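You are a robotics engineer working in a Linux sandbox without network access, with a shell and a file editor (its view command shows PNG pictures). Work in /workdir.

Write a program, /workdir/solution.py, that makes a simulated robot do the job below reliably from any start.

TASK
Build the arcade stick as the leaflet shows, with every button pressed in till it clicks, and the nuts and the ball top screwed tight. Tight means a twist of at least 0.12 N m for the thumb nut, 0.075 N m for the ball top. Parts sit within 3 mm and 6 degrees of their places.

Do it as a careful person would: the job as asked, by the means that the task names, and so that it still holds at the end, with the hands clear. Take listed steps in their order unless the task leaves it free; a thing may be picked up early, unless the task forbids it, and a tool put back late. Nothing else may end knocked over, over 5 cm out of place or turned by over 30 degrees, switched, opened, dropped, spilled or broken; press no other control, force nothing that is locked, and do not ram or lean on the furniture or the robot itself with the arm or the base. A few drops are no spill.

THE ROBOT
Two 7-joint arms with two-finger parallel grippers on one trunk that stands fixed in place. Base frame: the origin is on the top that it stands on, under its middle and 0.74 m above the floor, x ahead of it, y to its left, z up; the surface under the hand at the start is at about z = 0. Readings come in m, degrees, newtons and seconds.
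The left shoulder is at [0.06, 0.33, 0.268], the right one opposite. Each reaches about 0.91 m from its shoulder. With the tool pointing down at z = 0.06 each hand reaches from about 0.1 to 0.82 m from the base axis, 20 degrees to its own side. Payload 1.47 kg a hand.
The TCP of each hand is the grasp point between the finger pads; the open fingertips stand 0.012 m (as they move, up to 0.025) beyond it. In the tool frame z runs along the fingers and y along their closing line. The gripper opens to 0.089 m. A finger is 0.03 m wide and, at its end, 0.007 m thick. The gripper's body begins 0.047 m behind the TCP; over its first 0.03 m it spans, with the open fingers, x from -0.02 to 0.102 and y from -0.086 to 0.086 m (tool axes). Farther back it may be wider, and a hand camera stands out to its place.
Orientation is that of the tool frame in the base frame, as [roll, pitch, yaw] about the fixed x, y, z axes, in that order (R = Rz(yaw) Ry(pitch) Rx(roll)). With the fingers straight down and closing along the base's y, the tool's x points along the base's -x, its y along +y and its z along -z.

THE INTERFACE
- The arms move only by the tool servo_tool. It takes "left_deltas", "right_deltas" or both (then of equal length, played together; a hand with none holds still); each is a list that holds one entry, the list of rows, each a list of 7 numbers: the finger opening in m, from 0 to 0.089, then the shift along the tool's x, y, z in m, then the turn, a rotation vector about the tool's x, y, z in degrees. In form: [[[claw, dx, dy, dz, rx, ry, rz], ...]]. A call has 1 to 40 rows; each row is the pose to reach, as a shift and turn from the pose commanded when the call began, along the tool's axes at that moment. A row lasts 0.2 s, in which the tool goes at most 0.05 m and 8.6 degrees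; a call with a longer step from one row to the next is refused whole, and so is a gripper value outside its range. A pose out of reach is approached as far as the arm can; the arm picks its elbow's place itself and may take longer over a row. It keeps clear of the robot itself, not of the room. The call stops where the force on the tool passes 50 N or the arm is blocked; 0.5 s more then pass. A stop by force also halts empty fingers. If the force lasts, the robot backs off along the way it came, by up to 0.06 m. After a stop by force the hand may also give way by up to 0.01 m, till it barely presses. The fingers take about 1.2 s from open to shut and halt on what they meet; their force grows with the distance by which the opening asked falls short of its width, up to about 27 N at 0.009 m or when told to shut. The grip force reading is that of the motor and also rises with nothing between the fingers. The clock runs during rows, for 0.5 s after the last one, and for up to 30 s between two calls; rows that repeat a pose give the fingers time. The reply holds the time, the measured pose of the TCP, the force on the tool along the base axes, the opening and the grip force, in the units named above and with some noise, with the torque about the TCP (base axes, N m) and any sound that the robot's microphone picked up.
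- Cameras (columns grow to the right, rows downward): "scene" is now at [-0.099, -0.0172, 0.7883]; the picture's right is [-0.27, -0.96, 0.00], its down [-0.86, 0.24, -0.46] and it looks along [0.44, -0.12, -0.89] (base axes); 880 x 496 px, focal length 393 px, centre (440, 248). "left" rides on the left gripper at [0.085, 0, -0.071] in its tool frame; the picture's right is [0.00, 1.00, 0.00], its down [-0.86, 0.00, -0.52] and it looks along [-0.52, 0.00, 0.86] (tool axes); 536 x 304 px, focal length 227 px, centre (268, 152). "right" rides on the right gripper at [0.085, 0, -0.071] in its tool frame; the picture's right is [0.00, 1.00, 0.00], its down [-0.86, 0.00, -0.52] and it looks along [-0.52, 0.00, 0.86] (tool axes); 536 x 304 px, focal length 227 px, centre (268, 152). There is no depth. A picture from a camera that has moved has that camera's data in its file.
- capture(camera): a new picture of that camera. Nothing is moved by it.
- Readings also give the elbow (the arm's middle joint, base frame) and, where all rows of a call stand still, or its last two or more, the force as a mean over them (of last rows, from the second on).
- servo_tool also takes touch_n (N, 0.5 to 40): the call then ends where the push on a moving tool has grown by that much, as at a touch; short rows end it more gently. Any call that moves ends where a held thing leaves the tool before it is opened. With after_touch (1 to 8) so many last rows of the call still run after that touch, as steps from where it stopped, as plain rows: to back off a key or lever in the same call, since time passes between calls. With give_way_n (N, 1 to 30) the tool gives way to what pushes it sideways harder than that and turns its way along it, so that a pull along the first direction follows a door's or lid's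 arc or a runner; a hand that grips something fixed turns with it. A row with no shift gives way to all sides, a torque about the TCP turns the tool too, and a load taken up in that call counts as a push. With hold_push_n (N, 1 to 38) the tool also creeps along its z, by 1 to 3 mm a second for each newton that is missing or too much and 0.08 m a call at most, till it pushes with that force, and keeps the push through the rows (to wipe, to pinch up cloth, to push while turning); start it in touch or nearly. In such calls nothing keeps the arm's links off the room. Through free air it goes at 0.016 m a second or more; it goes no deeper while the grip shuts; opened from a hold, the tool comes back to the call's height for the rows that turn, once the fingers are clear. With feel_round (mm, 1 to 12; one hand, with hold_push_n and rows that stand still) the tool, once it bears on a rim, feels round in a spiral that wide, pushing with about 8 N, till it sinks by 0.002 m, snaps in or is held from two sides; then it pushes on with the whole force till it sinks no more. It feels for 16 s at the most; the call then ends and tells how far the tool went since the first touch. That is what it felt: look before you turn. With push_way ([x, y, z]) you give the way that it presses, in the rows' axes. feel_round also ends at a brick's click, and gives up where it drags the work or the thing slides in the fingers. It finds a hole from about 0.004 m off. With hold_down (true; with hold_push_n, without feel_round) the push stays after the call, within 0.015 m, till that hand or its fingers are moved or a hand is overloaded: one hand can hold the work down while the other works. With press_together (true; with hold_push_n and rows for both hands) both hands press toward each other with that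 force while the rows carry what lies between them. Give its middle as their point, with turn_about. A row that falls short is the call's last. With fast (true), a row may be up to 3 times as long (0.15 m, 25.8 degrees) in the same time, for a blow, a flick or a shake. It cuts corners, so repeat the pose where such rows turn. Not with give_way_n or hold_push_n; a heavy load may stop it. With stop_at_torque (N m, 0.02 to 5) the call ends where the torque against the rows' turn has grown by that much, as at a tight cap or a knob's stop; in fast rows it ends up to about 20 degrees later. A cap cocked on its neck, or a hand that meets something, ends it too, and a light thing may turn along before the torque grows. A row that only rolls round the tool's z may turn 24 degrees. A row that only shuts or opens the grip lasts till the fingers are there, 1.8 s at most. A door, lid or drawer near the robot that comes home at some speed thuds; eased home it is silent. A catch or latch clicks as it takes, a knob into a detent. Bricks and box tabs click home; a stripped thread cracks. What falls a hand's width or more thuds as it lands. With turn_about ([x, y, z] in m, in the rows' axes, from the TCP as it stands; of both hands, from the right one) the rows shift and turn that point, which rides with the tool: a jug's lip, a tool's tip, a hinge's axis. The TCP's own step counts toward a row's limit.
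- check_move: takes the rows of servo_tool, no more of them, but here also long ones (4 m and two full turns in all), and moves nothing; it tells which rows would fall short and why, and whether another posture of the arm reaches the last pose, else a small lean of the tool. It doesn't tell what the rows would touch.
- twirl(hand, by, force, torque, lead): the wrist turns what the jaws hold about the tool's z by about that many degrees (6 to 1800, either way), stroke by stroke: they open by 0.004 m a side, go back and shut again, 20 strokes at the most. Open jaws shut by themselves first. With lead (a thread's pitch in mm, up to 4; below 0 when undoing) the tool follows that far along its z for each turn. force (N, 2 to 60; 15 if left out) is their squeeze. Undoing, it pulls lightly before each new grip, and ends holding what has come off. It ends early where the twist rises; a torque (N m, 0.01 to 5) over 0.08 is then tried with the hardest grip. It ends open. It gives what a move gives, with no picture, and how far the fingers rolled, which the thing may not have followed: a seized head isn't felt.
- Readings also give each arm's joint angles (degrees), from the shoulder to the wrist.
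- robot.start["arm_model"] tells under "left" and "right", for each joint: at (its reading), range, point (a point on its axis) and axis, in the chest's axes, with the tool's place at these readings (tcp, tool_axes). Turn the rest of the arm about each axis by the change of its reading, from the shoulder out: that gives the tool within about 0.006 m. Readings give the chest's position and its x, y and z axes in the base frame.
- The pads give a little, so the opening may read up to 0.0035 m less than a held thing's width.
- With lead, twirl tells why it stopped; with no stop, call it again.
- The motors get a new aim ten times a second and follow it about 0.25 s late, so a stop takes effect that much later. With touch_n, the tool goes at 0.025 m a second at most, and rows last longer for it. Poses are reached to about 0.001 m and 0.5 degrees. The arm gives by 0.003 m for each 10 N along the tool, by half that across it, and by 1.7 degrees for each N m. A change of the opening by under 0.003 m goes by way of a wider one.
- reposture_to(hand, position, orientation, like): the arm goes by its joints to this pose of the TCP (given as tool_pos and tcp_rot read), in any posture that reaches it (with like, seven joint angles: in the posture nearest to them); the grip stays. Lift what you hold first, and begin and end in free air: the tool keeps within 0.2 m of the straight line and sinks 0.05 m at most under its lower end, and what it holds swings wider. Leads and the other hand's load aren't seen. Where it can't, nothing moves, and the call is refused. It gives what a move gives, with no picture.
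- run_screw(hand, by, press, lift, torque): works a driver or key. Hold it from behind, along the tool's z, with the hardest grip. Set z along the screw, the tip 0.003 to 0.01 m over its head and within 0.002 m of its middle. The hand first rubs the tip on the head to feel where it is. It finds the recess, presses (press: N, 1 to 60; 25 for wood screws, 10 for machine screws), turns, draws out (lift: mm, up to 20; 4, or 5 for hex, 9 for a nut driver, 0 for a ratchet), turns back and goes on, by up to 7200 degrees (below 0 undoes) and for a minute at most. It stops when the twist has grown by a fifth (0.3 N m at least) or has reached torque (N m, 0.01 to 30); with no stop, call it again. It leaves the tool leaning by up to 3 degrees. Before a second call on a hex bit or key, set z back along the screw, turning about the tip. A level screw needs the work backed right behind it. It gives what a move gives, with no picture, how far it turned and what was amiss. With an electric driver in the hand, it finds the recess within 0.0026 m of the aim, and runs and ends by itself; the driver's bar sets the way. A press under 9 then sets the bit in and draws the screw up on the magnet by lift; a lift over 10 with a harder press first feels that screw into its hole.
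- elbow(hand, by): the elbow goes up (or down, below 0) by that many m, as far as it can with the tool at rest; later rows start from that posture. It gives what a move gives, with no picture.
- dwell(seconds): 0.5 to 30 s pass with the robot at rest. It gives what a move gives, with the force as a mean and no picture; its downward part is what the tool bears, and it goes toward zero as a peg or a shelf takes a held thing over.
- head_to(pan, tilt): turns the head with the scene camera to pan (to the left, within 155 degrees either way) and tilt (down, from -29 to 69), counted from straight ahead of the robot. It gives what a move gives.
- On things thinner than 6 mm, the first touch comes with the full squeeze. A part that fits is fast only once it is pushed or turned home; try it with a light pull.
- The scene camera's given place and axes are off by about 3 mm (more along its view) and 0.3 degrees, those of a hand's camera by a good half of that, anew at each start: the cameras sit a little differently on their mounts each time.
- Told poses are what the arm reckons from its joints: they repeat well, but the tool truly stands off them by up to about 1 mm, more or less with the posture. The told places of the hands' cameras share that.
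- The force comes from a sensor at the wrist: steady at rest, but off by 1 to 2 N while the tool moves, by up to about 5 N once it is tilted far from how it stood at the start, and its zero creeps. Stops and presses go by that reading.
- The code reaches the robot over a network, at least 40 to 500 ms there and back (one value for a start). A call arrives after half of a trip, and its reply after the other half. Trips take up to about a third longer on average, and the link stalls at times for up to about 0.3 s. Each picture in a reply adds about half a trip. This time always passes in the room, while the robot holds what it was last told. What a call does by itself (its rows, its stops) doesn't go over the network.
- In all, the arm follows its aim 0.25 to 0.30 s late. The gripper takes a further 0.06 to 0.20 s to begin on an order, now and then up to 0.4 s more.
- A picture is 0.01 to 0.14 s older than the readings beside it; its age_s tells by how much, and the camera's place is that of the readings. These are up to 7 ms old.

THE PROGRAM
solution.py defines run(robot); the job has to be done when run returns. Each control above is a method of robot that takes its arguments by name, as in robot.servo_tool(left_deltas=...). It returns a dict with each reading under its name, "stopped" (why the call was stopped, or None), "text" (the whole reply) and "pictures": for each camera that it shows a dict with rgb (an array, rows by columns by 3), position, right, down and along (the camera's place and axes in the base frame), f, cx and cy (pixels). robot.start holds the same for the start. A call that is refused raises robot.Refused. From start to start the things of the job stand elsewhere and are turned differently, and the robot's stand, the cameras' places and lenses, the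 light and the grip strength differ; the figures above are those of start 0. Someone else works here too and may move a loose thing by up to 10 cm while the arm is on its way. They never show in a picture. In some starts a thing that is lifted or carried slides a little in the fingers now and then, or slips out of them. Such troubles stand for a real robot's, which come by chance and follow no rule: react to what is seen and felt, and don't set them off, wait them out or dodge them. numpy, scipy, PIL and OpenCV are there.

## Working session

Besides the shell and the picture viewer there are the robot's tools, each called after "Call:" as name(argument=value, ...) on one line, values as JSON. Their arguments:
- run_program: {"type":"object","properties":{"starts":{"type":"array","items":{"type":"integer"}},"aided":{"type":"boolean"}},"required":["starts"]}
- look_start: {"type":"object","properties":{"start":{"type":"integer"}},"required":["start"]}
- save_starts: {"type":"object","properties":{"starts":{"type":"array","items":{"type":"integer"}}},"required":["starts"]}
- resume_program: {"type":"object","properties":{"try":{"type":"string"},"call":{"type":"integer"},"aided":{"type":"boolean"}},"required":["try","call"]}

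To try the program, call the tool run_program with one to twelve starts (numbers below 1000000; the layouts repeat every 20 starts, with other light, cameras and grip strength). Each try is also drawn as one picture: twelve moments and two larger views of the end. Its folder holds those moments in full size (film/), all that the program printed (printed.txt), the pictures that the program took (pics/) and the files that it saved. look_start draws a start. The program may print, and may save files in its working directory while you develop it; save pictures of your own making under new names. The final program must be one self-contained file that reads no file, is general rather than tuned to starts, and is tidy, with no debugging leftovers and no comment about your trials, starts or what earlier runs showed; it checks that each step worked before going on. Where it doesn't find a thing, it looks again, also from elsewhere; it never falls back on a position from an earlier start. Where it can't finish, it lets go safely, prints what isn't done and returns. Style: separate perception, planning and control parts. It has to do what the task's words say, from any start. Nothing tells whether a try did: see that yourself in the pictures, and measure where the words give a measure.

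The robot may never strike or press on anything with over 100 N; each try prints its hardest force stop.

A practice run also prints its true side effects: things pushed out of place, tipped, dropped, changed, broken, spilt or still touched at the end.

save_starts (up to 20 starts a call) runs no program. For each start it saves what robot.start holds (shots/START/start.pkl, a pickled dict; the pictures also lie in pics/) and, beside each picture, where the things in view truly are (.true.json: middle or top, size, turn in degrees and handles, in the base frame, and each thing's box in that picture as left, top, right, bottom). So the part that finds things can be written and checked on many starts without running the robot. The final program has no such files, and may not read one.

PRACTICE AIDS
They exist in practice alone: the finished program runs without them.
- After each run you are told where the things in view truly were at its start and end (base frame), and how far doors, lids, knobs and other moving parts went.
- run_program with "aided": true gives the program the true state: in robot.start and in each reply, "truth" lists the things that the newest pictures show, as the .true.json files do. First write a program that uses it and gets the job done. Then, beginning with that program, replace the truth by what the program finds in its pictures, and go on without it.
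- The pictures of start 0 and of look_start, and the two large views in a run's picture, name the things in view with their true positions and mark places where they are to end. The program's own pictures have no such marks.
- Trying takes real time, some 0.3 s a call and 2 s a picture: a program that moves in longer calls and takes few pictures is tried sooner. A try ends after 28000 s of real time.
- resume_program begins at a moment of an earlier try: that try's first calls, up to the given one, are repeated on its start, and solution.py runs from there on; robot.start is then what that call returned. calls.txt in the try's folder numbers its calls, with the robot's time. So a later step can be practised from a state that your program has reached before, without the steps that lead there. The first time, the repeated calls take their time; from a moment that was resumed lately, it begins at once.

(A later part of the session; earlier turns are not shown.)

Call:
run_program(starts=[128,129,130,131,132,133,134,135,136,137,138,139])

```text
start 128: the program ran to its end; ended at 1209 s after 652 calls; force stops 0; side effects: none; picture: runs/047_start128/film.png
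truly, at the start (base frame, m): encoder board middle [0.482, 0.117, 0.006], turned -80.0 degrees; lever unit middle [0.436, -0.165, 0.042], turned 156.0 degrees; control panel middle [0.293, 0.029, 0.014], turned 4.0 degrees; shaft sleeve middle [0.497, 0.051, 0.019], turned 23.0 degrees; dust washer middle [0.447, 0.032, 0.011], turned 87.0 degrees; thumb nut middle [0.419, -0.417, 0.008], turned 175.0 degrees; thumb nut middle [0.343, -0.345, 0.008], turned 143.0 degrees; thumb nut middle [0.098, -0.167, 0.008], turned -118.0 degrees; orange button middle [0.488, -0.235, 0.014], turned -15.0 degrees; orange button middle [0.382, -0.277, 0.014], turned 148.0 degrees; orange button middle [0.067, -0.517, 0.014], turned -172.0 degrees; teal button middle [0.339, -0.402, 0.014], turned -69.0 degrees; teal button middle [0.38, -0.484, 0.014], turned 93.0 degrees; white button middle [0.092, -0.111, 0.014], turned -176.0 degrees; ball top middle [0.458, -0.037, 0.016], turned 27.0 degrees; washer stand middle [0.447, 0.032, 0.008], turned 87.0 degrees
truly, at the end (base frame, m): encoder board middle [0.295, -0.22, 0.019], turned -90.0 degrees; lever unit middle [0.259, -0.122, 0.05], turned -179.0 degrees; control panel middle [0.265, -0.179, 0.05], turned -90.0 degrees; shaft sleeve middle [0.259, -0.121, 0.061], turned -168.0 degrees; dust washer middle [0.259, -0.121, 0.052], turned 82.0 degrees; thumb nut middle [0.327, -0.278, 0.059], turned 156.0 degrees; thumb nut middle [0.202, -0.081, 0.059], turned -167.0 degrees; thumb nut middle [0.201, -0.277, 0.059], turned 9.0 degrees; thumb nut middle [0.328, -0.082, 0.059], turned 127.0 degrees; orange button middle [0.233, -0.257, 0.045], turned 10.0 degrees; orange button middle [0.237, -0.219, 0.045], turned 161.0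 degrees; orange button middle [0.229, -0.181, 0.045], turned -156.0 degrees; teal button middle [0.271, -0.257, 0.045], turned 124.0 degrees; teal button middle [0.267, -0.181, 0.045], turned -26.0 degrees; teal button middle [0.275, -0.219, 0.045], turned 137.0 degrees; white button middle [0.315, -0.238, 0.045], turned 123.0 degrees
The arcade stick is built.

start 129: the program ran to its end; ended at 1236 s after 706 calls; force stops 0; side effects: none; picture: runs/047_start129/film.png
truly, at the start (base frame, m): encoder board middle [0.461, -0.346, 0.006], turned 27.0 degrees; lever unit middle [0.425, -0.251, 0.042], turned -92.0 degrees; control panel middle [0.224, -0.119, 0.014], turned -26.0 degrees; shaft sleeve middle [0.382, -0.464, 0.019], turned -45.0 degrees; dust washer middle [0.409, -0.177, 0.011], turned 75.0 degrees; thumb nut middle [0.146, -0.51, 0.008], turned 32.0 degrees; thumb nut middle [0.367, -0.28, 0.008], turned 110.0 degrees; thumb nut middle [0.474, -0.637, 0.008], turned -52.0 degrees; orange button middle [0.316, -0.524, 0.014], turned 98.0 degrees; orange button middle [0.237, -0.56, 0.014], turned -172.0 degrees; orange button middle [0.258, -0.639, 0.014], turned 171.0 degrees; teal button middle [0.071, -0.6, 0.014], turned 111.0 degrees; teal button middle [0.399, -0.63, 0.014], turned -46.0 degrees; teal button middle [0.054, -0.509, 0.014], turned 150.0 degrees; white button middle [0.41, -0.723, 0.014], turned -100.0 degrees; white button middle [0.207, -0.662, 0.014], turned -103.0 degrees
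truly, at the end (base frame, m): encoder board middle [0.295, -0.42, 0.019], turned -90.0 degrees; lever unit middle [0.258, -0.321, 0.05], turned -90.0 degrees; control panel middle [0.264, -0.379, 0.05], turned -89.0 degrees; shaft sleeve middle [0.382, -0.464, 0.019], turned -45.0 degrees; dust washer middle [0.409, -0.177, 0.011], turned 75.0 degrees; thumb nut middle [0.201, -0.281, 0.059], turned 76.0 degrees; thumb nut middle [0.202, -0.477, 0.059], turned 71.0 degrees; thumb nut middle [0.328, -0.477, 0.059], turned -60.0 degrees; orange button middle [0.237, -0.419, 0.045], turned 50.0 degrees; orange button middle [0.237, -0.56, 0.014], turned -172.0 degrees; orange button middle [0.228, -0.381, 0.045], turned 86.0 degrees; teal button middle [0.275, -0.419, 0.045], turned -50.0 degrees; teal button middle [0.266, -0.381, 0.045], turned -26.0 degrees; teal button middle [0.271, -0.457, 0.045], turned 89.0 degrees; white button middle [0.41, -0.723, 0.014], turned -100.0 degrees; white button middle [0.207, -0.662, 0.014], turned -103.0 degrees
Stopped because no orange button is to be seen within reach. Not done: orange button, white button, white button, white button, shaft sleeve, dust washer, ball top.

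start 130: the program ran to its end; ended at 1313 s after 705 calls; force stops 0; side effects: none; picture: runs/047_start130/film.png
truly, at the start (base frame, m): encoder board middle [0.445, -0.415, 0.006], turned -108.0 degrees; lever unit middle [0.489, -0.321, 0.042], turned -91.0 degrees; control panel middle [0.225, -0.163, 0.014], turned -3.0 degrees; shaft sleeve middle [0.509, -0.237, 0.019], turned 3.0 degrees; dust washer middle [0.494, -0.165, 0.011], turned 99.0 degrees; thumb nut middle [0.479, -0.712, 0.008], turned -152.0 degrees; thumb nut middle [0.373, -0.421, 0.008], turned 155.0 degrees; thumb nut middle [0.299, -0.666, 0.008], turned -104.0 degrees; thumb nut middle [0.392, -0.677, 0.008], turned 81.0 degrees; orange button middle [0.476, -0.612, 0.014], turned -32.0 degrees; orange button middle [0.41, -0.558, 0.014], turned 43.0 degrees; orange button middle [0.38, -0.499, 0.014], turned 166.0 degrees; teal button middle [0.057, -0.574, 0.014], turned -101.0 degrees; teal button middle [0.399, -0.75, 0.014], turned 55.0 degrees; teal button middle [0.179, -0.633, 0.014], turned -38.0 degrees; white button middle [0.157, -0.538, 0.014], turned -139.0 degrees
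truly, at the end (base frame, m): encoder board middle [0.295, -0.42, 0.019], turned -89.0 degrees; lever unit middle [0.258, -0.322, 0.05], turned -88.0 degrees; control panel middle [0.265, -0.379, 0.05], turned -89.0 degrees; shaft sleeve middle [0.258, -0.322, 0.061], turned -84.0 degrees; dust washer middle [0.258, -0.322, 0.052], turned 71.0 degrees; thumb nut middle [0.329, -0.477, 0.059], turned 121.0 degrees; thumb nut middle [0.201, -0.282, 0.059], turned 103.0 degrees; thumb nut middle [0.203, -0.478, 0.059], turned 109.0 degrees; thumb nut middle [0.327, -0.281, 0.059], turned -56.0 degrees; orange button middle [0.229, -0.382, 0.045], turned -162.0 degrees; orange button middle [0.238, -0.42, 0.045], turned -19.0 degrees; orange button middle [0.234, -0.458, 0.045], turned -167.0 degrees; teal button middle [0.272, -0.457, 0.045], turned -38.0 degrees; teal button middle [0.276, -0.419, 0.045], turned 103.0 degrees; teal button middle [0.267, -0.381, 0.045], turned 27.0 degrees; white button middle [0.316, -0.437, 0.045], turned -109.0 degrees
The arcade stick is built.

start 131: the program ran to its end; ended at 1176 s after 600 calls; force stops 0; side effects: none; picture: runs/047_start131/film.png
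truly, at the start (base frame, m): encoder board middle [0.453, -0.509, 0.006], turned -143.0 degrees; lever unit middle [0.4, -0.36, 0.042], turned 171.0 degrees; control panel middle [0.191, -0.126, 0.014], turned 1.0 degrees; shaft sleeve middle [0.224, -0.563, 0.019], turned 174.0 degrees; dust washer middle [0.466, -0.16, 0.011], turned 93.0 degrees; thumb nut middle [0.349, -0.203, 0.008], turned 41.0 degrees; thumb nut middle [0.332, -0.621, 0.008], turned -19.0 degrees; thumb nut middle [0.302, -0.706, 0.008], turned -100.0 degrees; thumb nut middle [0.141, -0.656, 0.008], turned -88.0 degrees; orange button middle [0.043, -0.512, 0.014], turned 10.0 degrees; orange button middle [0.391, -0.275, 0.014], turned -137.0 degrees; orange button middle [0.27, -0.551, 0.014], turned 76.0 degrees; teal button middle [0.48, -0.373, 0.014], turned -1.0 degrees; teal button middle [0.242, -0.678, 0.014], turned 121.0 degrees; teal button middle [0.145, -0.593, 0.014], turned 42.0 degrees; white button middle [0.416, -0.439, 0.014], turned -161.0 degrees
truly, at the end (base frame, m): encoder board middle [0.295, -0.42, 0.019], turned -90.0 degrees; lever unit middle [0.259, -0.322, 0.05], turned -179.0 degrees; control panel middle [0.266, -0.38, 0.05], turned -90.0 degrees; shaft sleeve middle [0.26, -0.322, 0.061], turned -92.0 degrees; dust washer middle [0.26, -0.322, 0.052], turned 110.0 degrees; thumb nut middle [0.202, -0.478, 0.059], turned -53.0 degrees; thumb nut middle [0.328, -0.478, 0.059], turned -13.0 degrees; thumb nut middle [0.202, -0.282, 0.059], turned 171.0 degrees; thumb nut middle [0.328, -0.282, 0.059], turned 138.0 degrees; orange button middle [0.238, -0.42, 0.045], turned 118.0 degrees; orange button middle [0.234, -0.458, 0.045], turned -169.0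 degrees; orange button middle [0.23, -0.382, 0.045], turned -12.0 degrees; teal button middle [0.268, -0.382, 0.045], turned -16.0 degrees; teal button middle [0.272, -0.458, 0.045], turned 136.0 degrees; teal button middle [0.276, -0.42, 0.045], turned 146.0 degrees; white button middle [0.316, -0.405, 0.045], turned -102.0 degrees
The arcade stick is built.

start 132: the program ran to its end; ended at 1206 s after 722 calls; force stops 0; side effects: none; picture: runs/047_start132/film.png
truly, at the start (base frame, m): encoder board middle [0.402, -0.185, 0.006], turned 96.0 degrees; lever unit middle [0.398, 0.014, 0.042], turned -87.0 degrees; control panel middle [0.211, 0.146, 0.014], turned -5.0 degrees; shaft sleeve middle [0.504, -0.179, 0.019], turned 38.0 degrees; dust washer middle [0.434, 0.145, 0.011], turned 118.0 degrees; thumb nut middle [0.378, -0.419, 0.008], turned -47.0 degrees; thumb nut middle [0.408, -0.082, 0.008], turned -101.0 degrees; thumb nut middle [0.227, 0.029, 0.008], turned -33.0 degrees; thumb nut middle [0.374, -0.277, 0.008], turned 98.0 degrees; orange button middle [0.469, -0.233, 0.014], turned -142.0 degrees; orange button middle [0.204, -0.333, 0.014], turned -75.0 degrees; orange button middle [0.447, -0.323, 0.014], turned -23.0 degrees; teal button middle [0.376, -0.472, 0.014], turned -156.0 degrees; teal button middle [0.135, -0.177, 0.014], turned 104.0 degrees; teal button middle [0.217, -0.487, 0.014], turned -117.0 degrees; white button middle [0.361, -0.36, 0.014], turned -32.0 degrees
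truly, at the end (base frame, m): encoder board middle [0.294, -0.17, 0.019], turned -90.0 degrees; lever unit middle [0.259, -0.072, 0.05], turned -89.0 degrees; control panel middle [0.265, -0.129, 0.05], turned -90.0 degrees; shaft sleeve middle [0.259, -0.072, 0.061], turned -126.0 degrees; dust washer middle [0.258, -0.072, 0.052], turned -53.0 degrees; thumb nut middle [0.202, -0.031, 0.059], turned 119.0 degrees; thumb nut middle [0.201, -0.227, 0.059], turned -159.0 degrees; thumb nut middle [0.328, -0.032, 0.059], turned -132.0 degrees; thumb nut middle [0.327, -0.228, 0.059], turned 14.0 degrees; orange button middle [0.229, -0.131, 0.045], turned 163.0 degrees; orange button middle [0.233, -0.207, 0.045], turned -101.0 degrees; orange button middle [0.237, -0.169, 0.045], turned 4.0 degrees; teal button middle [0.267, -0.131, 0.045], turned -140.0 degrees; teal button middle [0.275, -0.169, 0.045], turned 123.0 degrees; teal button middle [0.271, -0.207, 0.045], turned -40.0 degrees; white button middle [0.315, -0.187, 0.045], turned 4.0 degrees
The arcade stick is built.

start 133: the program ran to its end; ended at 1122 s after 678 calls; force stops 0; side effects: none; picture: runs/047_start133/film.png
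truly, at the start (base frame, m): encoder board middle [0.419, -0.263, 0.006], turned -8.0 degrees; lever unit middle [0.472, -0.003, 0.042], turned 159.0 degrees; control panel middle [0.274, -0.036, 0.014], turned 1.0 degrees; shaft sleeve middle [0.479, -0.252, 0.019], turned 148.0 degrees; dust washer middle [0.492, -0.088, 0.011], turned 98.0 degrees; thumb nut middle [0.335, -0.142, 0.008], turned 6.0 degrees; thumb nut middle [0.489, -0.392, 0.008], turned -126.0 degrees; thumb nut middle [0.301, -0.617, 0.008], turned 18.0 degrees; thumb nut middle [0.421, -0.335, 0.008], turned -8.0 degrees; orange button middle [0.099, -0.442, 0.014], turned 164.0 degrees; orange button middle [0.381, -0.598, 0.014], turned -8.0 degrees; orange button middle [0.399, -0.519, 0.014], turned -13.0 degrees; teal button middle [0.503, -0.518, 0.014], turned 59.0 degrees; teal button middle [0.106, -0.506, 0.014], turned 119.0 degrees; teal button middle [0.221, -0.459, 0.014], turned 172.0 degrees; white button middle [0.232, -0.582, 0.014], turned -110.0 degrees
truly, at the end (base frame, m): encoder board middle [0.295, -0.319, 0.019], turned -91.0 degrees; lever unit middle [0.258, -0.22, 0.05], turned -179.0 degrees; control panel middle [0.265, -0.277, 0.05], turned -90.0 degrees; shaft sleeve middle [0.259, -0.22, 0.061], turned -150.0 degrees; dust washer middle [0.259, -0.22, 0.052], turned 127.0 degrees; thumb nut middle [0.327, -0.376, 0.059], turned -62.0 degrees; thumb nut middle [0.201, -0.18, 0.059], turned -134.0 degrees; thumb nut middle [0.327, -0.18, 0.059], turned -50.0 degrees; thumb nut middle [0.201, -0.376, 0.059], turned 162.0 degrees; orange button middle [0.237, -0.317, 0.045], turned -57.0 degrees; orange button middle [0.229, -0.279, 0.045], turned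 -51.0 degrees; orange button middle [0.233, -0.355, 0.045], turned -166.0 degrees; teal button middle [0.267, -0.279, 0.045], turned 116.0 degrees; teal button middle [0.275, -0.317, 0.045], turned -92.0 degrees; teal button middle [0.271, -0.355, 0.045], turned -170.0 degrees; white button middle [0.315, -0.335, 0.045], turned 162.0 degrees
The arcade stick is built.

start 134: the program ran to its end; ended at 1271 s after 734 calls; force stops 0; side effects: none; picture: runs/047_start134/film.png
truly, at the start (base frame, m): encoder board middle [0.413, -0.067, 0.006], turned 71.0 degrees; lever unit middle [0.405, 0.028, 0.042], turned -70.0 degrees; control panel middle [0.247, 0.196, 0.014], turned 0.0 degrees; shaft sleeve middle [0.299, 0.078, 0.019], turned 169.0 degrees; dust washer middle [0.496, 0.118, 0.011], turned 99.0 degrees; thumb nut middle [0.285, -0.278, 0.008], turned 75.0 degrees; thumb nut middle [0.271, -0.391, 0.008], turned -69.0 degrees; thumb nut middle [0.257, -0.222, 0.008], turned 45.0 degrees; orange button middle [0.042, -0.142, 0.014], turned 134.0 degrees; orange button middle [0.511, -0.375, 0.014], turned 10.0 degrees; orange button middle [0.474, -0.207, 0.014], turned -105.0 degrees; teal button middle [0.373, -0.415, 0.014], turned 14.0 degrees; teal button middle [0.268, -0.325, 0.014], turned 8.0 degrees; teal button middle [0.153, -0.121, 0.014], turned 170.0 degrees; white button middle [0.425, -0.314, 0.014], turned 88.0 degrees; white button middle [0.478, -0.319, 0.014], turned -103.0 degrees
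truly, at the end (base frame, m): encoder board middle [0.294, -0.121, 0.019], turned -91.0 degrees; lever unit middle [0.258, -0.023, 0.05], turned -89.0 degrees; control panel middle [0.264, -0.081, 0.05], turned -90.0 degrees; shaft sleeve middle [0.258, -0.023, 0.061], turned -115.0 degrees; dust washer middle [0.258, -0.023, 0.052], turned 130.0 degrees; thumb nut middle [0.328, 0.017, 0.059], turned 27.0 degrees; thumb nut middle [0.201, -0.179, 0.059], turned 129.0 degrees; thumb nut middle [0.202, 0.017, 0.059], turned 111.0 degrees; thumb nut middle [0.327, -0.179, 0.059], turned -49.0 degrees; orange button middle [0.232, -0.159, 0.045], turned 164.0 degrees; orange button middle [0.236, -0.121, 0.045], turned 72.0 degrees; orange button middle [0.228, -0.083, 0.045], turned -176.0 degrees; teal button middle [0.274, -0.121, 0.045], turned 85.0 degrees; teal button middle [0.266, -0.083, 0.045], turned 79.0 degrees; teal button middle [0.27, -0.159, 0.045], turned 64.0 degrees; white button middle [0.314, -0.073, 0.045], turned 175.0 degrees
The arcade stick is built.

start 135: the program ran to its end; ended at 1080 s after 643 calls; force stops 0; side effects: none; picture: runs/047_start135/film.png
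truly, at the start (base frame, m): encoder board middle [0.419, -0.258, 0.006], turned 86.0 degrees; lever unit middle [0.474, -0.413, 0.042], turned -40.0 degrees; control panel middle [0.198, -0.164, 0.014], turned -6.0 degrees; shaft sleeve middle [0.155, -0.317, 0.019], turned 142.0 degrees; dust washer middle [0.365, -0.075, 0.011], turned 53.0 degrees; thumb nut middle [0.374, -0.346, 0.008], turned 63.0 degrees; thumb nut middle [0.432, -0.588, 0.008], turned -107.0 degrees; thumb nut middle [0.423, -0.637, 0.008], turned -21.0 degrees; thumb nut middle [0.496, -0.691, 0.008], turned -57.0 degrees; orange button middle [0.311, -0.588, 0.014], turned 167.0 degrees; orange button middle [0.396, -0.522, 0.014], turned 117.0 degrees; orange button middle [0.223, -0.728, 0.014], turned 57.0 degrees; teal button middle [0.329, -0.68, 0.014], turned 4.0 degrees; teal button middle [0.446, -0.75, 0.014], turned 39.0 degrees; teal button middle [0.485, -0.613, 0.014], turned 0.0 degrees; white button middle [0.024, -0.486, 0.014], turned 27.0 degrees
truly, at the end (base frame, m): encoder board middle [0.295, -0.421, 0.019], turned -90.0 degrees; lever unit middle [0.259, -0.322, 0.05], turned 1.0 degrees; control panel middle [0.266, -0.379, 0.05], turned -90.0 degrees; shaft sleeve middle [0.26, -0.321, 0.061], turned 24.0 degrees; dust washer middle [0.26, -0.321, 0.052], turned 38.0 degrees; thumb nut middle [0.203, -0.282, 0.059], turned -24.0 degrees; thumb nut middle [0.328, -0.478, 0.059], turned -121.0 degrees; thumb nut middle [0.329, -0.282, 0.059], turned 152.0 degrees; orange button middle [0.234, -0.457, 0.045], turned 169.0 degrees; orange button middle [0.23, -0.381, 0.045], turned 13.0 degrees; orange button middle [0.238, -0.419, 0.045], turned 25.0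 degrees; teal button middle [0.276, -0.419, 0.045], turned 78.0 degrees; teal button middle [0.272, -0.457, 0.045], turned 69.0 degrees; teal button middle [0.268, -0.381, 0.045], turned 11.0 degrees; white button middle [0.316, -0.404, 0.045], turned -109.0 degrees; white button middle [0.316, -0.437, 0.045], turned -40.0 degrees
The arcade stick is built.

start 136: the program ran to its end; ended at 1289 s after 675 calls; force stops 0; side effects: none; picture: runs/047_start136/film.png
truly, at the start (base frame, m): encoder board middle [0.417, -0.174, 0.006], turned -91.0 degrees; lever unit middle [0.492, -0.154, 0.042], turned -2.0 degrees; control panel middle [0.253, -0.026, 0.014], turned -14.0 degrees; shaft sleeve middle [0.201, -0.453, 0.019], turned -121.0 degrees; dust washer middle [0.444, -0.031, 0.011], turned 121.0 degrees; thumb nut middle [0.408, -0.434, 0.008], turned 15.0 degrees; thumb nut middle [0.426, -0.337, 0.008], turned 112.0 degrees; thumb nut middle [0.4, -0.258, 0.008], turned 109.0 degrees; thumb nut middle [0.315, -0.471, 0.008], turned -78.0 degrees; orange button middle [0.38, -0.532, 0.014], turned -171.0 degrees; orange button middle [0.14, -0.175, 0.014], turned -88.0 degrees; orange button middle [0.243, -0.622, 0.014], turned -141.0 degrees; teal button middle [0.328, -0.662, 0.014], turned 23.0 degrees; teal button middle [0.432, -0.629, 0.014], turned -94.0 degrees; teal button middle [0.473, -0.571, 0.014], turned -86.0 degrees; white button middle [0.158, -0.514, 0.014], turned -27.0 degrees
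truly, at the end (base frame, m): encoder board middle [0.296, -0.321, 0.019], turned -89.0 degrees; lever unit middle [0.26, -0.223, 0.05], turned 1.0 degrees; control panel middle [0.267, -0.281, 0.05], turned -90.0 degrees; shaft sleeve middle [0.26, -0.223, 0.061], turned 166.0 degrees; dust washer middle [0.259, -0.224, 0.052], turned 91.0 degrees; thumb nut middle [0.203, -0.183, 0.059], turned 86.0 degrees; thumb nut middle [0.329, -0.379, 0.059], turned 51.0 degrees; thumb nut middle [0.203, -0.379, 0.059], turned 40.0 degrees; thumb nut middle [0.329, -0.183, 0.059], turned 173.0 degrees; orange button middle [0.235, -0.359, 0.045], turned -53.0 degrees; orange button middle [0.239, -0.321, 0.045], turned -116.0 degrees; orange button middle [0.231, -0.283, 0.045], turned 177.0 degrees; teal button middle [0.273, -0.359, 0.045], turned 68.0 degrees; teal button middle [0.277, -0.321, 0.045], turned -49.0 degrees; teal button middle [0.269, -0.283, 0.045], turned -26.0 degrees; white button middle [0.317, -0.273, 0.045], turned -28.0 degrees
The arcade stick is built.

start 137: the program ran to its end; ended at 1361 s after 636 calls; force stops 0; side effects: none; picture: runs/047_start137/film.png
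truly, at the start (base frame, m): encoder board middle [0.5, -0.068, 0.006], turned -98.0 degrees; lever unit middle [0.421, -0.123, 0.042], turned -87.0 degrees; control panel middle [0.2, 0.097, 0.014], turned -7.0 degrees; shaft sleeve middle [0.494, -0.279, 0.019], turned -22.0 degrees; dust washer middle [0.372, 0.058, 0.011], turned 122.0 degrees; thumb nut middle [0.395, 0.142, 0.008], turned -140.0 degrees; thumb nut middle [0.499, -0.21, 0.008], turned 125.0 degrees; thumb nut middle [0.356, -0.393, 0.008], turned 99.0 degrees; thumb nut middle [0.413, -0.431, 0.008], turned -43.0 degrees; orange button middle [0.094, -0.178, 0.014], turned -153.0 degrees; orange button middle [0.426, -0.351, 0.014], turned 106.0 degrees; orange button middle [0.188, -0.353, 0.014], turned 141.0 degrees; teal button middle [0.491, -0.401, 0.014], turned 31.0 degrees; teal button middle [0.311, -0.444, 0.014], turned 28.0 degrees; teal button middle [0.331, -0.532, 0.014], turned -96.0 degrees; white button middle [0.247, -0.389, 0.014], turned 126.0 degrees
truly, at the end (base frame, m): encoder board middle [0.296, -0.219, 0.019], turned -90.0 degrees; lever unit middle [0.259, -0.122, 0.05], turned -88.0 degrees; control panel middle [0.265, -0.18, 0.05], turned -89.0 degrees; shaft sleeve middle [0.259, -0.122, 0.061], turned 158.0 degrees; dust washer middle [0.259, -0.122, 0.052], turned 108.0 degrees; thumb nut middle [0.203, -0.278, 0.059], turned 153.0 degrees; thumb nut middle [0.328, -0.082, 0.059], turned 39.0 degrees; thumb nut middle [0.202, -0.082, 0.059], turned 160.0 degrees; thumb nut middle [0.329, -0.278, 0.059], turned -81.0 degrees; orange button middle [0.234, -0.258, 0.045], turned 145.0 degrees; orange button middle [0.229, -0.182, 0.045], turned 50.0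 degrees; orange button middle [0.238, -0.22, 0.045], turned 170.0 degrees; teal button middle [0.276, -0.22, 0.045], turned 147.0 degrees; teal button middle [0.272, -0.258, 0.045], turned 80.0 degrees; teal button middle [0.267, -0.182, 0.045], turned -66.0 degrees; white button middle [0.316, -0.237, 0.045], turned -132.0 degrees
The arcade stick is built.

start 138: the program ran to its end; ended at 1275 s after 722 calls; force stops 0; side effects: none; picture: runs/047_start138/film.png
truly, at the start (base frame, m): encoder board middle [0.419, -0.245, 0.006], turned 76.0 degrees; lever unit middle [0.443, -0.155, 0.042], turned -72.0 degrees; control panel middle [0.232, -0.064, 0.014], turned 5.0 degrees; shaft sleeve middle [0.321, -0.525, 0.019], turned 0.0 degrees; dust washer middle [0.442, -0.027, 0.011], turned 63.0 degrees; thumb nut middle [0.131, -0.189, 0.008], turned 8.0 degrees; thumb nut middle [0.417, -0.424, 0.008], turned 67.0 degrees; thumb nut middle [0.491, -0.356, 0.008], turned 144.0 degrees; thumb nut middle [0.106, -0.516, 0.008], turned 171.0 degrees; orange button middle [0.391, -0.352, 0.014], turned 153.0 degrees; orange button middle [0.187, -0.569, 0.014], turned 142.0 degrees; orange button middle [0.402, -0.575, 0.014], turned 9.0 degrees; teal button middle [0.04, -0.639, 0.014], turned 159.0 degrees; teal button middle [0.22, -0.455, 0.014], turned 179.0 degrees; teal button middle [0.25, -0.529, 0.014], turned 159.0 degrees; white button middle [0.365, -0.473, 0.014], turned -147.0 degrees
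truly, at the end (base frame, m): encoder board middle [0.295, -0.319, 0.019], turned -90.0 degrees; lever unit middle [0.259, -0.222, 0.05], turned -88.0 degrees; control panel middle [0.265, -0.279, 0.05], turned -89.0 degrees; shaft sleeve middle [0.259, -0.222, 0.061], turned 108.0 degrees; dust washer middle [0.258, -0.222, 0.052], turned 79.0 degrees; thumb nut middle [0.327, -0.181, 0.059], turned -65.0 degrees; thumb nut middle [0.201, -0.182, 0.059], turned 118.0 degrees; thumb nut middle [0.329, -0.377, 0.059], turned 69.0 degrees; thumb nut middle [0.203, -0.378, 0.059], turned -96.0 degrees; orange button middle [0.229, -0.281, 0.045], turned 27.0 degrees; orange button middle [0.238, -0.319, 0.045], turned 94.0 degrees; orange button middle [0.234, -0.357, 0.045], turned -56.0 degrees; teal button middle [0.276, -0.319, 0.045], turned -73.0 degrees; teal button middle [0.272, -0.357, 0.045], turned 122.0 degrees; teal button middle [0.267, -0.281, 0.045], turned -153.0 degrees; white button middle [0.316, -0.336, 0.045], turned -146.0 degrees
The arcade stick is built.

start 139: the program ran to its end; ended at 1350 s after 751 calls; force stops 0; side effects: none; picture: runs/047_start139/film.png
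truly, at the start (base frame, m): encoder board middle [0.408, -0.062, 0.006], turned -75.0 degrees; lever unit middle [0.439, 0.048, 0.042], turned -158.0 degrees; control panel middle [0.231, 0.169, 0.014], turned -27.0 degrees; shaft sleeve middle [0.367, 0.015, 0.019], turned 13.0 degrees; dust washer middle [0.527, 0.083, 0.011], turned 105.0 degrees; thumb nut middle [0.416, -0.446, 0.008], turned -42.0 degrees; thumb nut middle [0.417, -0.175, 0.008], turned -85.0 degrees; thumb nut middle [0.319, -0.222, 0.008], turned 158.0 degrees; orange button middle [0.021, -0.168, 0.014], turned -110.0 degrees; orange button middle [0.103, -0.069, 0.014], turned 55.0 degrees; teal button middle [0.35, -0.282, 0.014], turned -153.0 degrees; white button middle [0.486, -0.271, 0.014], turned 158.0 degrees; white button middle [0.493, -0.09, 0.014], turned -56.0 degrees; white button middle [0.141, -0.284, 0.014], turned -73.0 degrees; ball top middle [0.242, -0.24, 0.016], turned 61.0 degrees; arcade stick leaflet middle [0.638, -0.175, 0.133], turned -93.0 degrees
truly, at the end (base frame, m): encoder board middle [0.294, -0.119, 0.019], turned -90.0 degrees; lever unit middle [0.258, -0.022, 0.05], turned -179.0 degrees; control panel middle [0.264, -0.08, 0.05], turned -90.0 degrees; shaft sleeve middle [0.258, -0.022, 0.061], turned 45.0 degrees; dust washer middle [0.257, -0.021, 0.052], turned 165.0 degrees; thumb nut middle [0.202, -0.178, 0.059], turned 4.0 degrees; thumb nut middle [0.327, 0.018, 0.059], turned -159.0 degrees; thumb nut middle [0.328, -0.178, 0.059], turned -117.0 degrees; thumb nut middle [0.201, 0.018, 0.059], turned -116.0 degrees; orange button middle [0.229, -0.082, 0.045], turned -140.0 degrees; orange button middle [0.233, -0.158, 0.045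], turned -108.0 degrees; orange button middle [0.237, -0.12, 0.045], turned 131.0 degrees; teal button middle [0.275, -0.12, 0.045], turned -109.0 degrees; teal button middle [0.271, -0.158, 0.045], turned 163.0 degrees; teal button middle [0.267, -0.082, 0.045], turned -124.0 degrees; white button middle [0.315, -0.105, 0.045], turned 129.0 degrees
The arcade stick is built.
```

```bash
cd /workdir; grep -n -A12 "^room" runs/047_start129/log.txt | cut -c1-250; awk '/STEP orange/{n++} n>=3' runs/047_start129/log.txt | cut -c1-220 | head -70
```

```text
12:room -0.7940016864843412 [[-0.16050000000001918, 0.23049999999997284, 0.5325000000000004], [-0.6305000000000092, -0.1895000000000182, 0.5375000000000005]] case [ 263.99 -379.25    0.  ] -89.57936861790178
13-   lever unit 1 [(423, -250, np.float64(1.01))]
14-   encoder board 1 [(461, -345, np.float64(1.1))]
15-   thumb nut 4 [(367, -280, np.float64(1.03)), (384, -365, np.float64(1.08)), (474, -635, np.float64(1.06)), (145, -509, np.float64(0.89))]
16-   teal button 3 [(398, -629, np.float64(1.1)), (53, -509, np.float64(1.06)), (70, -600, np.float64(0.94))]
17-   orange button 3 [(315, -523, np.float64(0.99)), (258, -637, np.float64(1.13)), (237, -559, np.float64(1.1))]
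18-   white button 3 [(410, -721, np.float64(0.93)), (293, -725, np.float64(0.82)), (207, -661, np.float64(0.99))]
19-   shaft sleeve 1 [(382, -464, np.float64(1.21))]
20-   dust washer 1 [(406, -175, np.float64(0.91))]
21-   ball top 1 [(479, -446, np.float64(0.93))]
22-STEP lever unit [-58  -6] 37 56.0
23- approach lever unit [ 422.76 -249.72    0.  ]  0 2.2 0.052 0.014 0.0 None
24-  picture 41 67.3 [ 422.1 -249.6  142.1] [ 28. -12. -16. 145.  -5.  47. -71.]
STEP orange button [ 78 -32] 475 885.3
 approach ball top [ 479.08 -445.85    0.  ]  0 2.4 0.0347 0.014 0.0 None
  picture 479 890.4 [ 479.5 -445.8  123.9] [-28.   2.  13. 133.  -1.  45. -45.]
  picture 483 896.5 [ 386.1 -134.   185.6] [ -25.   13.   52.  114.    4.   86. -153.]
   strays orange button []
  picture 486 900.7 [ 386.2 -368.9  185.4] [ -85.   44.   95.  119.  -32.  100. -152.]
   strays orange button []
  picture 490 905.7 [ 313.8 -603.9  185.2] [-78. -27.  19. 154.  51.  47. -95.]
   strays orange button []
  picture 493 908.8 [ 153.9 -604.   185.6] [ -90.  -35.   -2.  159.   34.   62. -110.]
   strays orange button []
  picture 496 916.4 [ 226.4 -368.8  185.4] [-51. -39.  39. 151.  11.  91. 152.]
   strays orange button []
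  picture 499 921.6 [ 154.2 -133.9  185.5] [ 83. -60.  12. 172. -22.  69.  98.]
   strays orange button []
  picture 502 924.9 [ 364.  -184.   185.3] [ 46. -42. -16. 167. -49.  36.  67.]
   strays orange button []
  picture 505 928.1 [ 368.7 -401.   185.4] [  9. -53. -22. 172. -50.  38.  56.]
   strays orange button []
  picture 508 932.4 [ 436.1 -654.1  185.4] [-25.  29. -10.  86. -12.  92. 148.]
   strays orange button []
  picture 511 936.6 [ 176.3 -654.   185.1] [-33.  -8. -21. 134. -28.  76. 140.]
   strays orange button []
  picture 514 940.1 [ 176.8 -419.3  185.8] [-46. -43.  24. 158.   0.  90. 148.]
   strays orange button []
  picture 517 949.4 [ 175.9 -184.6  185.1] [  44.  -34.  -12.  155.   11.   85. -147.]
   strays orange button []
TROUBLE no orange button is to be seen within reach 517
  picture 520 953.4 [ 386.3 -134.1  185.2] [ -25.   13.   52.  114.    4.   86. -153.]
   strays orange button []
  picture 523 957.1 [ 386.  -368.8  185.5] [ -85.   44.   95.  119.  -31.  100. -152.]
   strays orange button []
  picture 527 962.3 [ 313.8 -603.8  185.6] [-78. -27.  19. 154.  51.  47. -95.]
   strays orange button []
  picture 530 965.2 [ 154.1 -603.6  185.5] [ -91.  -35.   -2.  159.   34.   62. -110.]
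   strays orange button []
  picture 533 973.0 [ 225.9 -369.1  185.2] [-51. -39.  39. 151.  11.  91. 152.]
   strays orange button []
  picture 536 978.3 [ 153.9 -134.5  185.5] [ 84. -60.  12. 172. -22.  69.  98.]
   strays orange button []
  picture 539 981.7 [ 364.  -184.2  185.5] [ 46. -43. -16. 167. -49.  36.  68.]
   strays orange button []
  picture 542 985.0 [ 369.2 -400.8  185.1] [  9. -53. -22. 172. -50.  38.  56.]
   strays orange button []
  picture 545 989.4 [ 436.  -654.3  185.2] [-26.  29.  -9.  86. -13.  92. 148.]
   strays orange button []
  picture 548 993.0 [ 175.8 -654.   185.4] [-28.  -9. -25. 134. -29.  76. 140.]
   strays orange button []
  picture 551 996.5 [ 176.2 -419.   185.5] [-46. -43.  23. 158.   0.  90. 148.]
   strays orange button []
  picture 554 1005.0 [ 175.8 -184.3  185.5] [  45.  -34.  -13.  155.   11.   85. -148.]
   strays orange button []
TROUBLE no orange button is to be seen within reach 554
  picture 557 1009.3 [ 385.8 -133.9  185.7] [ -26.   14.   54.  114.    4.   85. -152.]
   strays orange button []
  picture 560 1013.0 [ 385.8 -369.   185.6] [ -85.   44.   95.  119.  -32.  100. -152.]
   strays orange button []
  picture 564 1018.4 [ 314.  -604.3  185.2] [-78. -27.  19. 154.  51.  47. -95.]
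   strays orange button []
  picture 567 1021.5 [ 154.2 -604.1  185.2] [ -90.  -35.   -2.  159.   34.   62. -110.]
   strays orange button []
  picture 570 1029.3 [ 225.5 -368.9  185.5] [-51. -40.  39. 151.  11.  91. 152.]
   strays orange button []
  picture 573 1034.7 [ 153.6 -134.2  184.9] [ 84. -60.  12. 172. -22.  69.  98.]
   strays orange button []
  picture 576 1038.1 [ 363.8 -184.   185. ] [ 46. -43. -17. 167. -49.  36.  68.]
   strays orange button []
  picture 579 1041.5 [ 368.6 -401.   185.6] [  9. -53. -22. 172. -50.  38.  56.]
   strays orange button []
  picture 582 1045.8 [ 436.1 -654.2  185.6] [-26.  29.  -9.  86. -13.  92. 148.]
```

```bash
cd /workdir && cat tools/digest.sh; tools/digest.sh runs/047* 2>&1 | cut -c1-200 | head -150
```

```text
#!/bin/bash
for d in "$@"; do echo "== $d"; grep -E "TROUBLE|DOUBT|DROP|refused|posture off|not there|replan|sink short|leant|thud|crack|force on the tool passed|leaning|hardest" $d/log.txt | cut -c1-170 | head -${N:-24}; tail -1 $d/printed.txt | cut -c1-200; done
== runs/047_start128
 approach thumb nut [  98.94 -165.57    0.  ] leaning 20 2.9 0.0195 0.014 0.0 None
 approach thumb nut [ 231.56 -532.41    0.  ] leaning 20 2.6 0.0195 0.014 0.0 None
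   posture off [ -9.9   2.1   8.8 144.8 -26.4  16.6 -68.7] [  6.   2.  -7. 145. -25.  17. -70.]
   refused [ 39.  13. -43. 146. -52. -11. -36.] [ 68.  24. -76. 146. -86. -38.   5.]
 approach orange button [  66.61 -516.81    0.  ] leaning 36 5.0 0.0328 0.014 0.0 None
 approach white button [ 307.06 -552.06    0.  ] leaning 30 5.5 0.0268 0.014 0.0 None
 approach white button [ 178.4  -418.54    0.  ] leaning 30 3.4 0.0268 0.014 0.0 None
The arcade stick is built.
== runs/047_start129
 approach thumb nut [ 145.1  -508.81    0.  ] leaning 20 2.9 0.0195 0.014 0.0 None
   refused [  6. -38. -17. 163.  74.  -6. -66.] [ 43. -40. -27. 160. 115. -34. -77.]
 approach teal button [  53.3  -509.28    0.  ] leaning 20 2.9 0.0328 0.014 0.0 None
   refused [  -4.  -27.  -21.  150.   71.   -8. -130.] [  25.  -35.  -33.  152.  112.  -36. -133.]
   refused [  55.   22. -107.  132.   25.   78. -110.] [ 30. -23. -68. 150.  -1.  77. -63.]
TROUBLE no orange button is to be seen within reach 517
TROUBLE no orange button is to be seen within reach 554
TROUBLE no orange button is to be seen within reach 591
TROUBLE no orange button is to be seen within reach 628
TROUBLE no orange button is to be seen within reach 665
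TROUBLE no orange button is to be seen within reach 702
Stopped because no orange button is to be seen within reach. Not done: orange button, white button, white button, white button, shaft sleeve, dust washer, ball top.
== runs/047_start130
   refused [-140.   22.  118.  143.    9.   61. -120.] [-100.   -9.   57.  127.   24.   67. -123.]
   refused [ 33. -31. -19. 157.  73.  -9. -48.] [ 56. -36. -28. 157. 114. -35. -68.]
 approach teal button [ 399.3  -749.61    0.  ] leaning 30 4.3 0.0328 0.014 0.0 None
   refused [  76.  -24.  -94.  135.   63.   -2. -134.] [  60.  -29.  -71.  143.  103.  -29. -131.]
   refused [  65.   15.  -99.  136.   20.   48. -123.] [ 26. -32. -61. 134. -24.  73. -44.]
   refused [  65.   15.  -99.  136.   20.   48. -123.] [ 46.  -9. -80. 135.  -2.  61. -83.]
     # 549 reposture_to 1026.1 ['heard: thud', 'stopped (right hand): the held thing left the tool'] [-0.3 -0.1 -0.5]
   posture off [ 27.  -51.5 -20.6 160.  -17.7  70.5  56.4] [ 31. -65. -26. 167. -24.  77. 100.]
TROUBLE the shaft sleeve slipped out of the fingers 550
 approach shaft sleeve [ 356.04 -336.53    7.38] leaning 53 32.7 0.038 0.014 0.0 None
   refused [ -45.   44.   53.   98.  -21.  109. -159.] [-90.   3.  96.  99. -10. 104.  -4.]
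 approach shaft sleeve [ 415.82 -298.2     6.75] leaning 48 9.9 0.0136 0.014 0.0 None
The arcade stick is built.
== runs/047_start131
   refused [  6. -19. -14. 145.  72.  -8. -82.] [ 42. -30. -25. 151. 114. -34. -86.]
   refused [  82.   -1. -106.  150.   76.   -6. -142.] [  70.  -15.  -82.  147.  104.  -34. -143.]
 approach orange button [  42.65 -512.32    0.  ] leaning 20 5.1 0.0328 0.014 0.0 None
   refused [  42.   14. -105.  148.    6.   67.   14.] [ 10. -15. -65. 132. -16.  80.   2.]
The arcade stick is built.
== runs/047_start132
 approach teal button [ 375.32 -472.24    0.  ] leaning 30 3.4 0.0328 0.014 0.0 None
 approach teal button [ 134.66 -176.93    0.  ] leaning 20 1.9 0.0328 0.014 0.0 None
 approach teal button [ 216.8  -486.08    0.  ] leaning 30 3.2 0.0328 0.014 0.0 None
 approach orange button [ 203.83 -332.72    0.  ] leaning 20 2.7 0.0328 0.014 0.0 None
 approach white button [ 138.57 -489.28    0.  ] leaning 36 4.6 0.0268 0.014 0.0 None
TROUBLE the dust washer hangs askew in the fingers 653
The arcade stick is built.
== runs/047_start133
   refused [-12. -22.  18. 149.  78. -14. -74.] [ 20. -34. -12. 154. 115. -39. -82.]
   refused [ 75.  16. -84. 133.  22.  48. -69.] [ 76. -35. -45. 149.  -9.  63. -32.]
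 approach teal button [ 107.05 -505.09    0.  ] leaning 20 3.4 0.0328 0.014 0.0 None
   refused [ 35. -22. -34. 145.  70.  -8. -81.] [ 59. -31. -38. 149. 112. -35. -93.]
 approach orange button [  98.92 -440.62    0.  ] leaning 30 5.7 0.0328 0.014 0.0 None
   refused [ 60.  15. -90. 148. -77.  -8. 110.] [  84.   26. -114.  150. -117.  -34.   99.]
The arcade stick is built.
== runs/047_start134
 approach thumb nut [ 218.27 -435.36    0.  ] leaning 30 3.7 0.0195 0.014 0.0 None
   refused [-20. -35.  30. 156. -71.  -8.  33.] [ -26.  -37.   42.  153. -107.  -35.   60.]
   refused [ 136.   53. -148.  171.   30.   61.  111.] [118.  -1. -81. 129.  -2.  63.  30.]
   refused [ 124.   30. -111.  150.   18.   63.   67.] [118.  -1. -81. 129.  -2.  63.  30.]
TROUBLE the thumb nut slipped out of the fingers 269
 approach thumb nut [ 250.55 -268.59    9.31] leaning 20 20.9 0.016 0.014 0.0 None
   posture off [ 22.6   3.1   2.6 131.6  22.3  55.1  53.6] [ 35.   3. -10. 132.  23.  56.  53.]
 approach thumb nut [ 395.23 -106.      9.54] leaning 36 12.0 0.0195 0.014 0.0 None
 approach teal button [ 269.3  -324.49    0.  ] leaning 20 3.7 0.0328 0.014 0.0 None
 approach teal button [ 153.09 -121.64    0.  ] leaning 20 4.0 0.0328 0.014 0.0 None
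 approach orange button [  44.84 -142.39    0.  ] leaning 30 6.0 0.0328 0.014 0.0 None
 approach white button [  96.52 -111.55    0.  ] leaning 35 5.9 0.0268 0.014 0.0 None
The arcade stick is built.
== runs/047_start135
   posture off [-55.3   0.6  72.  135.8   3.5  52.6 -52.9] [-68.   1.  84. 136.   3.  53. -52.]
TROUBLE the arm was stopped: stopped in row 1 (right hand): the held thing left the tool; the commanded pose is now the measured one 296
 approach teal button [ 446.04 -749.58    0.  ] leaning 30 3.8 0.0328 0.014 0.0 None
   refused [  -9.  -26.   -2.  148.   76.   -9. -127.] [  21.  -34.  -22.  150.  114.  -36. -132.]
 approach orange button [ 222.59 -726.84    0.  ] leaning 20 4.7 0.0328 0.014 0.0 None
   refused [  59.   29. -121.  145.    4.   76.  -48.] [ 36. -12. -90. 147.  -7.  82. -36.]
 approach white button [  23.81 -486.45    0.  ] leaning 20 3.4 0.0268 0.014 0.0 None
 approach shaft sleeve [ 154.9  -317.38    0.  ] leaning 20 19.2 0.0136 0.008 0.0 None
The arcade stick is built.
== runs/047_start136
 approach teal button [ 432.18 -630.03    0.  ] leaning 20 3.1 0.0328 0.014 0.0 None
 approach teal button [ 327.9  -662.94    0.  ] leaning 30 4.6 0.0328 0.014 0.0 None
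 approach orange button [ 241.88 -623.48    0.  ] leaning 20 4.1 0.0328 0.014 0.0 None
   refused [ 22. -37. -27. 159.  66.  -8. -83.] [ 53. -39. -35. 155. 110. -35. -95.]
 approach orange button [ 141.17 -176.06    0.  ] leaning 20 4.9 0.0328 0.014 0.0 None
   refused [ 54.  -9. -86. 145. -60.  22. 114.] [  71.    6. -103.  147.  -92.   -4.  118.]
 approach white button [  59.71 -634.94    0.  ] leaning 20 4.5 0.0268 0.014 0.0 None
 approach shaft sleeve [ 201.19 -454.44    0.  ] leaning 20 2.4 0.0136 0.014 0.0 None
The arcade stick is built.
== runs/047_start137
 approach teal button [ 329.42 -532.5     0.  ] leaning 30 3.0 0.0328 0.014 0.0 None
 approach orange button [ 188.69 -352.39    0.  ] leaning 30 2.8 0.0328 0.014 0.0 None
 approach orange button [  94.09 -178.74    0.  ] leaning 20 2.4 0.0328 0.014 0.0 None
   refused [ 42. -22.  -7. 146.  76.  -7. -59.] [ 65. -29. -25. 148. 115. -34. -88.]
 approach white button [ 247.56 -388.57    0.  ] leaning 20 2.3 0.0268 0.014 0.0 None
The arcade stick is built.
== runs/047_start138
 approach thumb nut [ 131.52 -189.11    0.  ] leaning 20 3.6 0.0195 0.014 0.0 None
 approach thumb nut [ 105.9  -516.56    0.  ] leaning 20 2.7 0.0195 0.014 0.0 None
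   not there
   refused [ 11.  -4. -47. 156. -57.  -7. 119.] [ 49.  11. -88. 152. -94. -34. 110.]
 approach teal button [  39.04 -638.25    0.  ] leaning 20 3.9 0.0328 0.014 0.0 None
 approach teal button [ 220.16 -454.78    0.  ] leaning 20 2.7 0.0328 0.014 0.0 None
   refused [  36.  -30.  -19.  154.   73.   -9. -135.] [  57.  -34.  -29.  153.  115.  -34. -138.]
   refused [  58.    1.  -82.  140.   52.   20. -130.] [  59.  -12.  -70.  144.   86.   -7. -135.]
   refused [  60.  -12.  -70.  144.   85.   -7. -134.] [  59.  -27.  -57.  148.  118.  -35. -138.]
 approach white button [ 254.46 -629.25    0.  ] leaning 20 5.1 0.0268 0.014 0.0 None
 approach white button [ 427.55 -630.39    0.  ] leaning 20 3.7 0.0268 0.014 0.0 None
   refused [ 112.   25. -148.  153.   17.   50. -140.] [ 102.   -3.  -90.  130.   -9.   70. -139.]
The arcade stick is built.
== runs/047_start139
 approach thumb nut [ 414.26 -445.19    0.  ] leaning 30 3.2 0.0195 0.014 0.0 None
   refused [-18. -27.  36. 150. -66. -10.  29.] [ -25.  -33.   45.  149. -107.  -35.   59.]
 approach teal button [ 268.46 -423.53    0.  ] leaning 20 2.6 0.0328 0.014 0.0 None
 approach teal button [  82.5  -411.32    0.  ] leaning 55 14.8 0.004 0.0 0.0 [0.07 0.   0.  ]
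 approach teal button [  81.39 -410.37    0.  ] leaning 55 14.9 0.004 0.0 0.0 [0.07 0.   0.  ]
 approach teal button [ 150.75 -406.67    0.  ] leaning 30 10.8 0.0328 0.014 0.0 None
 approach orange button [  21.41 -166.44    0.  ] leaning 36 4.7 0.0328 0.014 0.0 None
 approach orange button [ 196.09 -336.65    0.  ] leaning 30 2.8 0.0328 0.014 0.0 None
 approach orange button [103.45 -70.54   0.  ] leaning 35 5.7 0.0328 0.014 0.0 None
 approach white button [ 141.   -283.41    0.  ] leaning 48 15.0 0.0268 0.008 0.0 None
 approach ball top [ 241.19 -240.2     0.  ] leaning 20 4.3 0.0347 0.014 0.0 None
The arcade stick is built.
```

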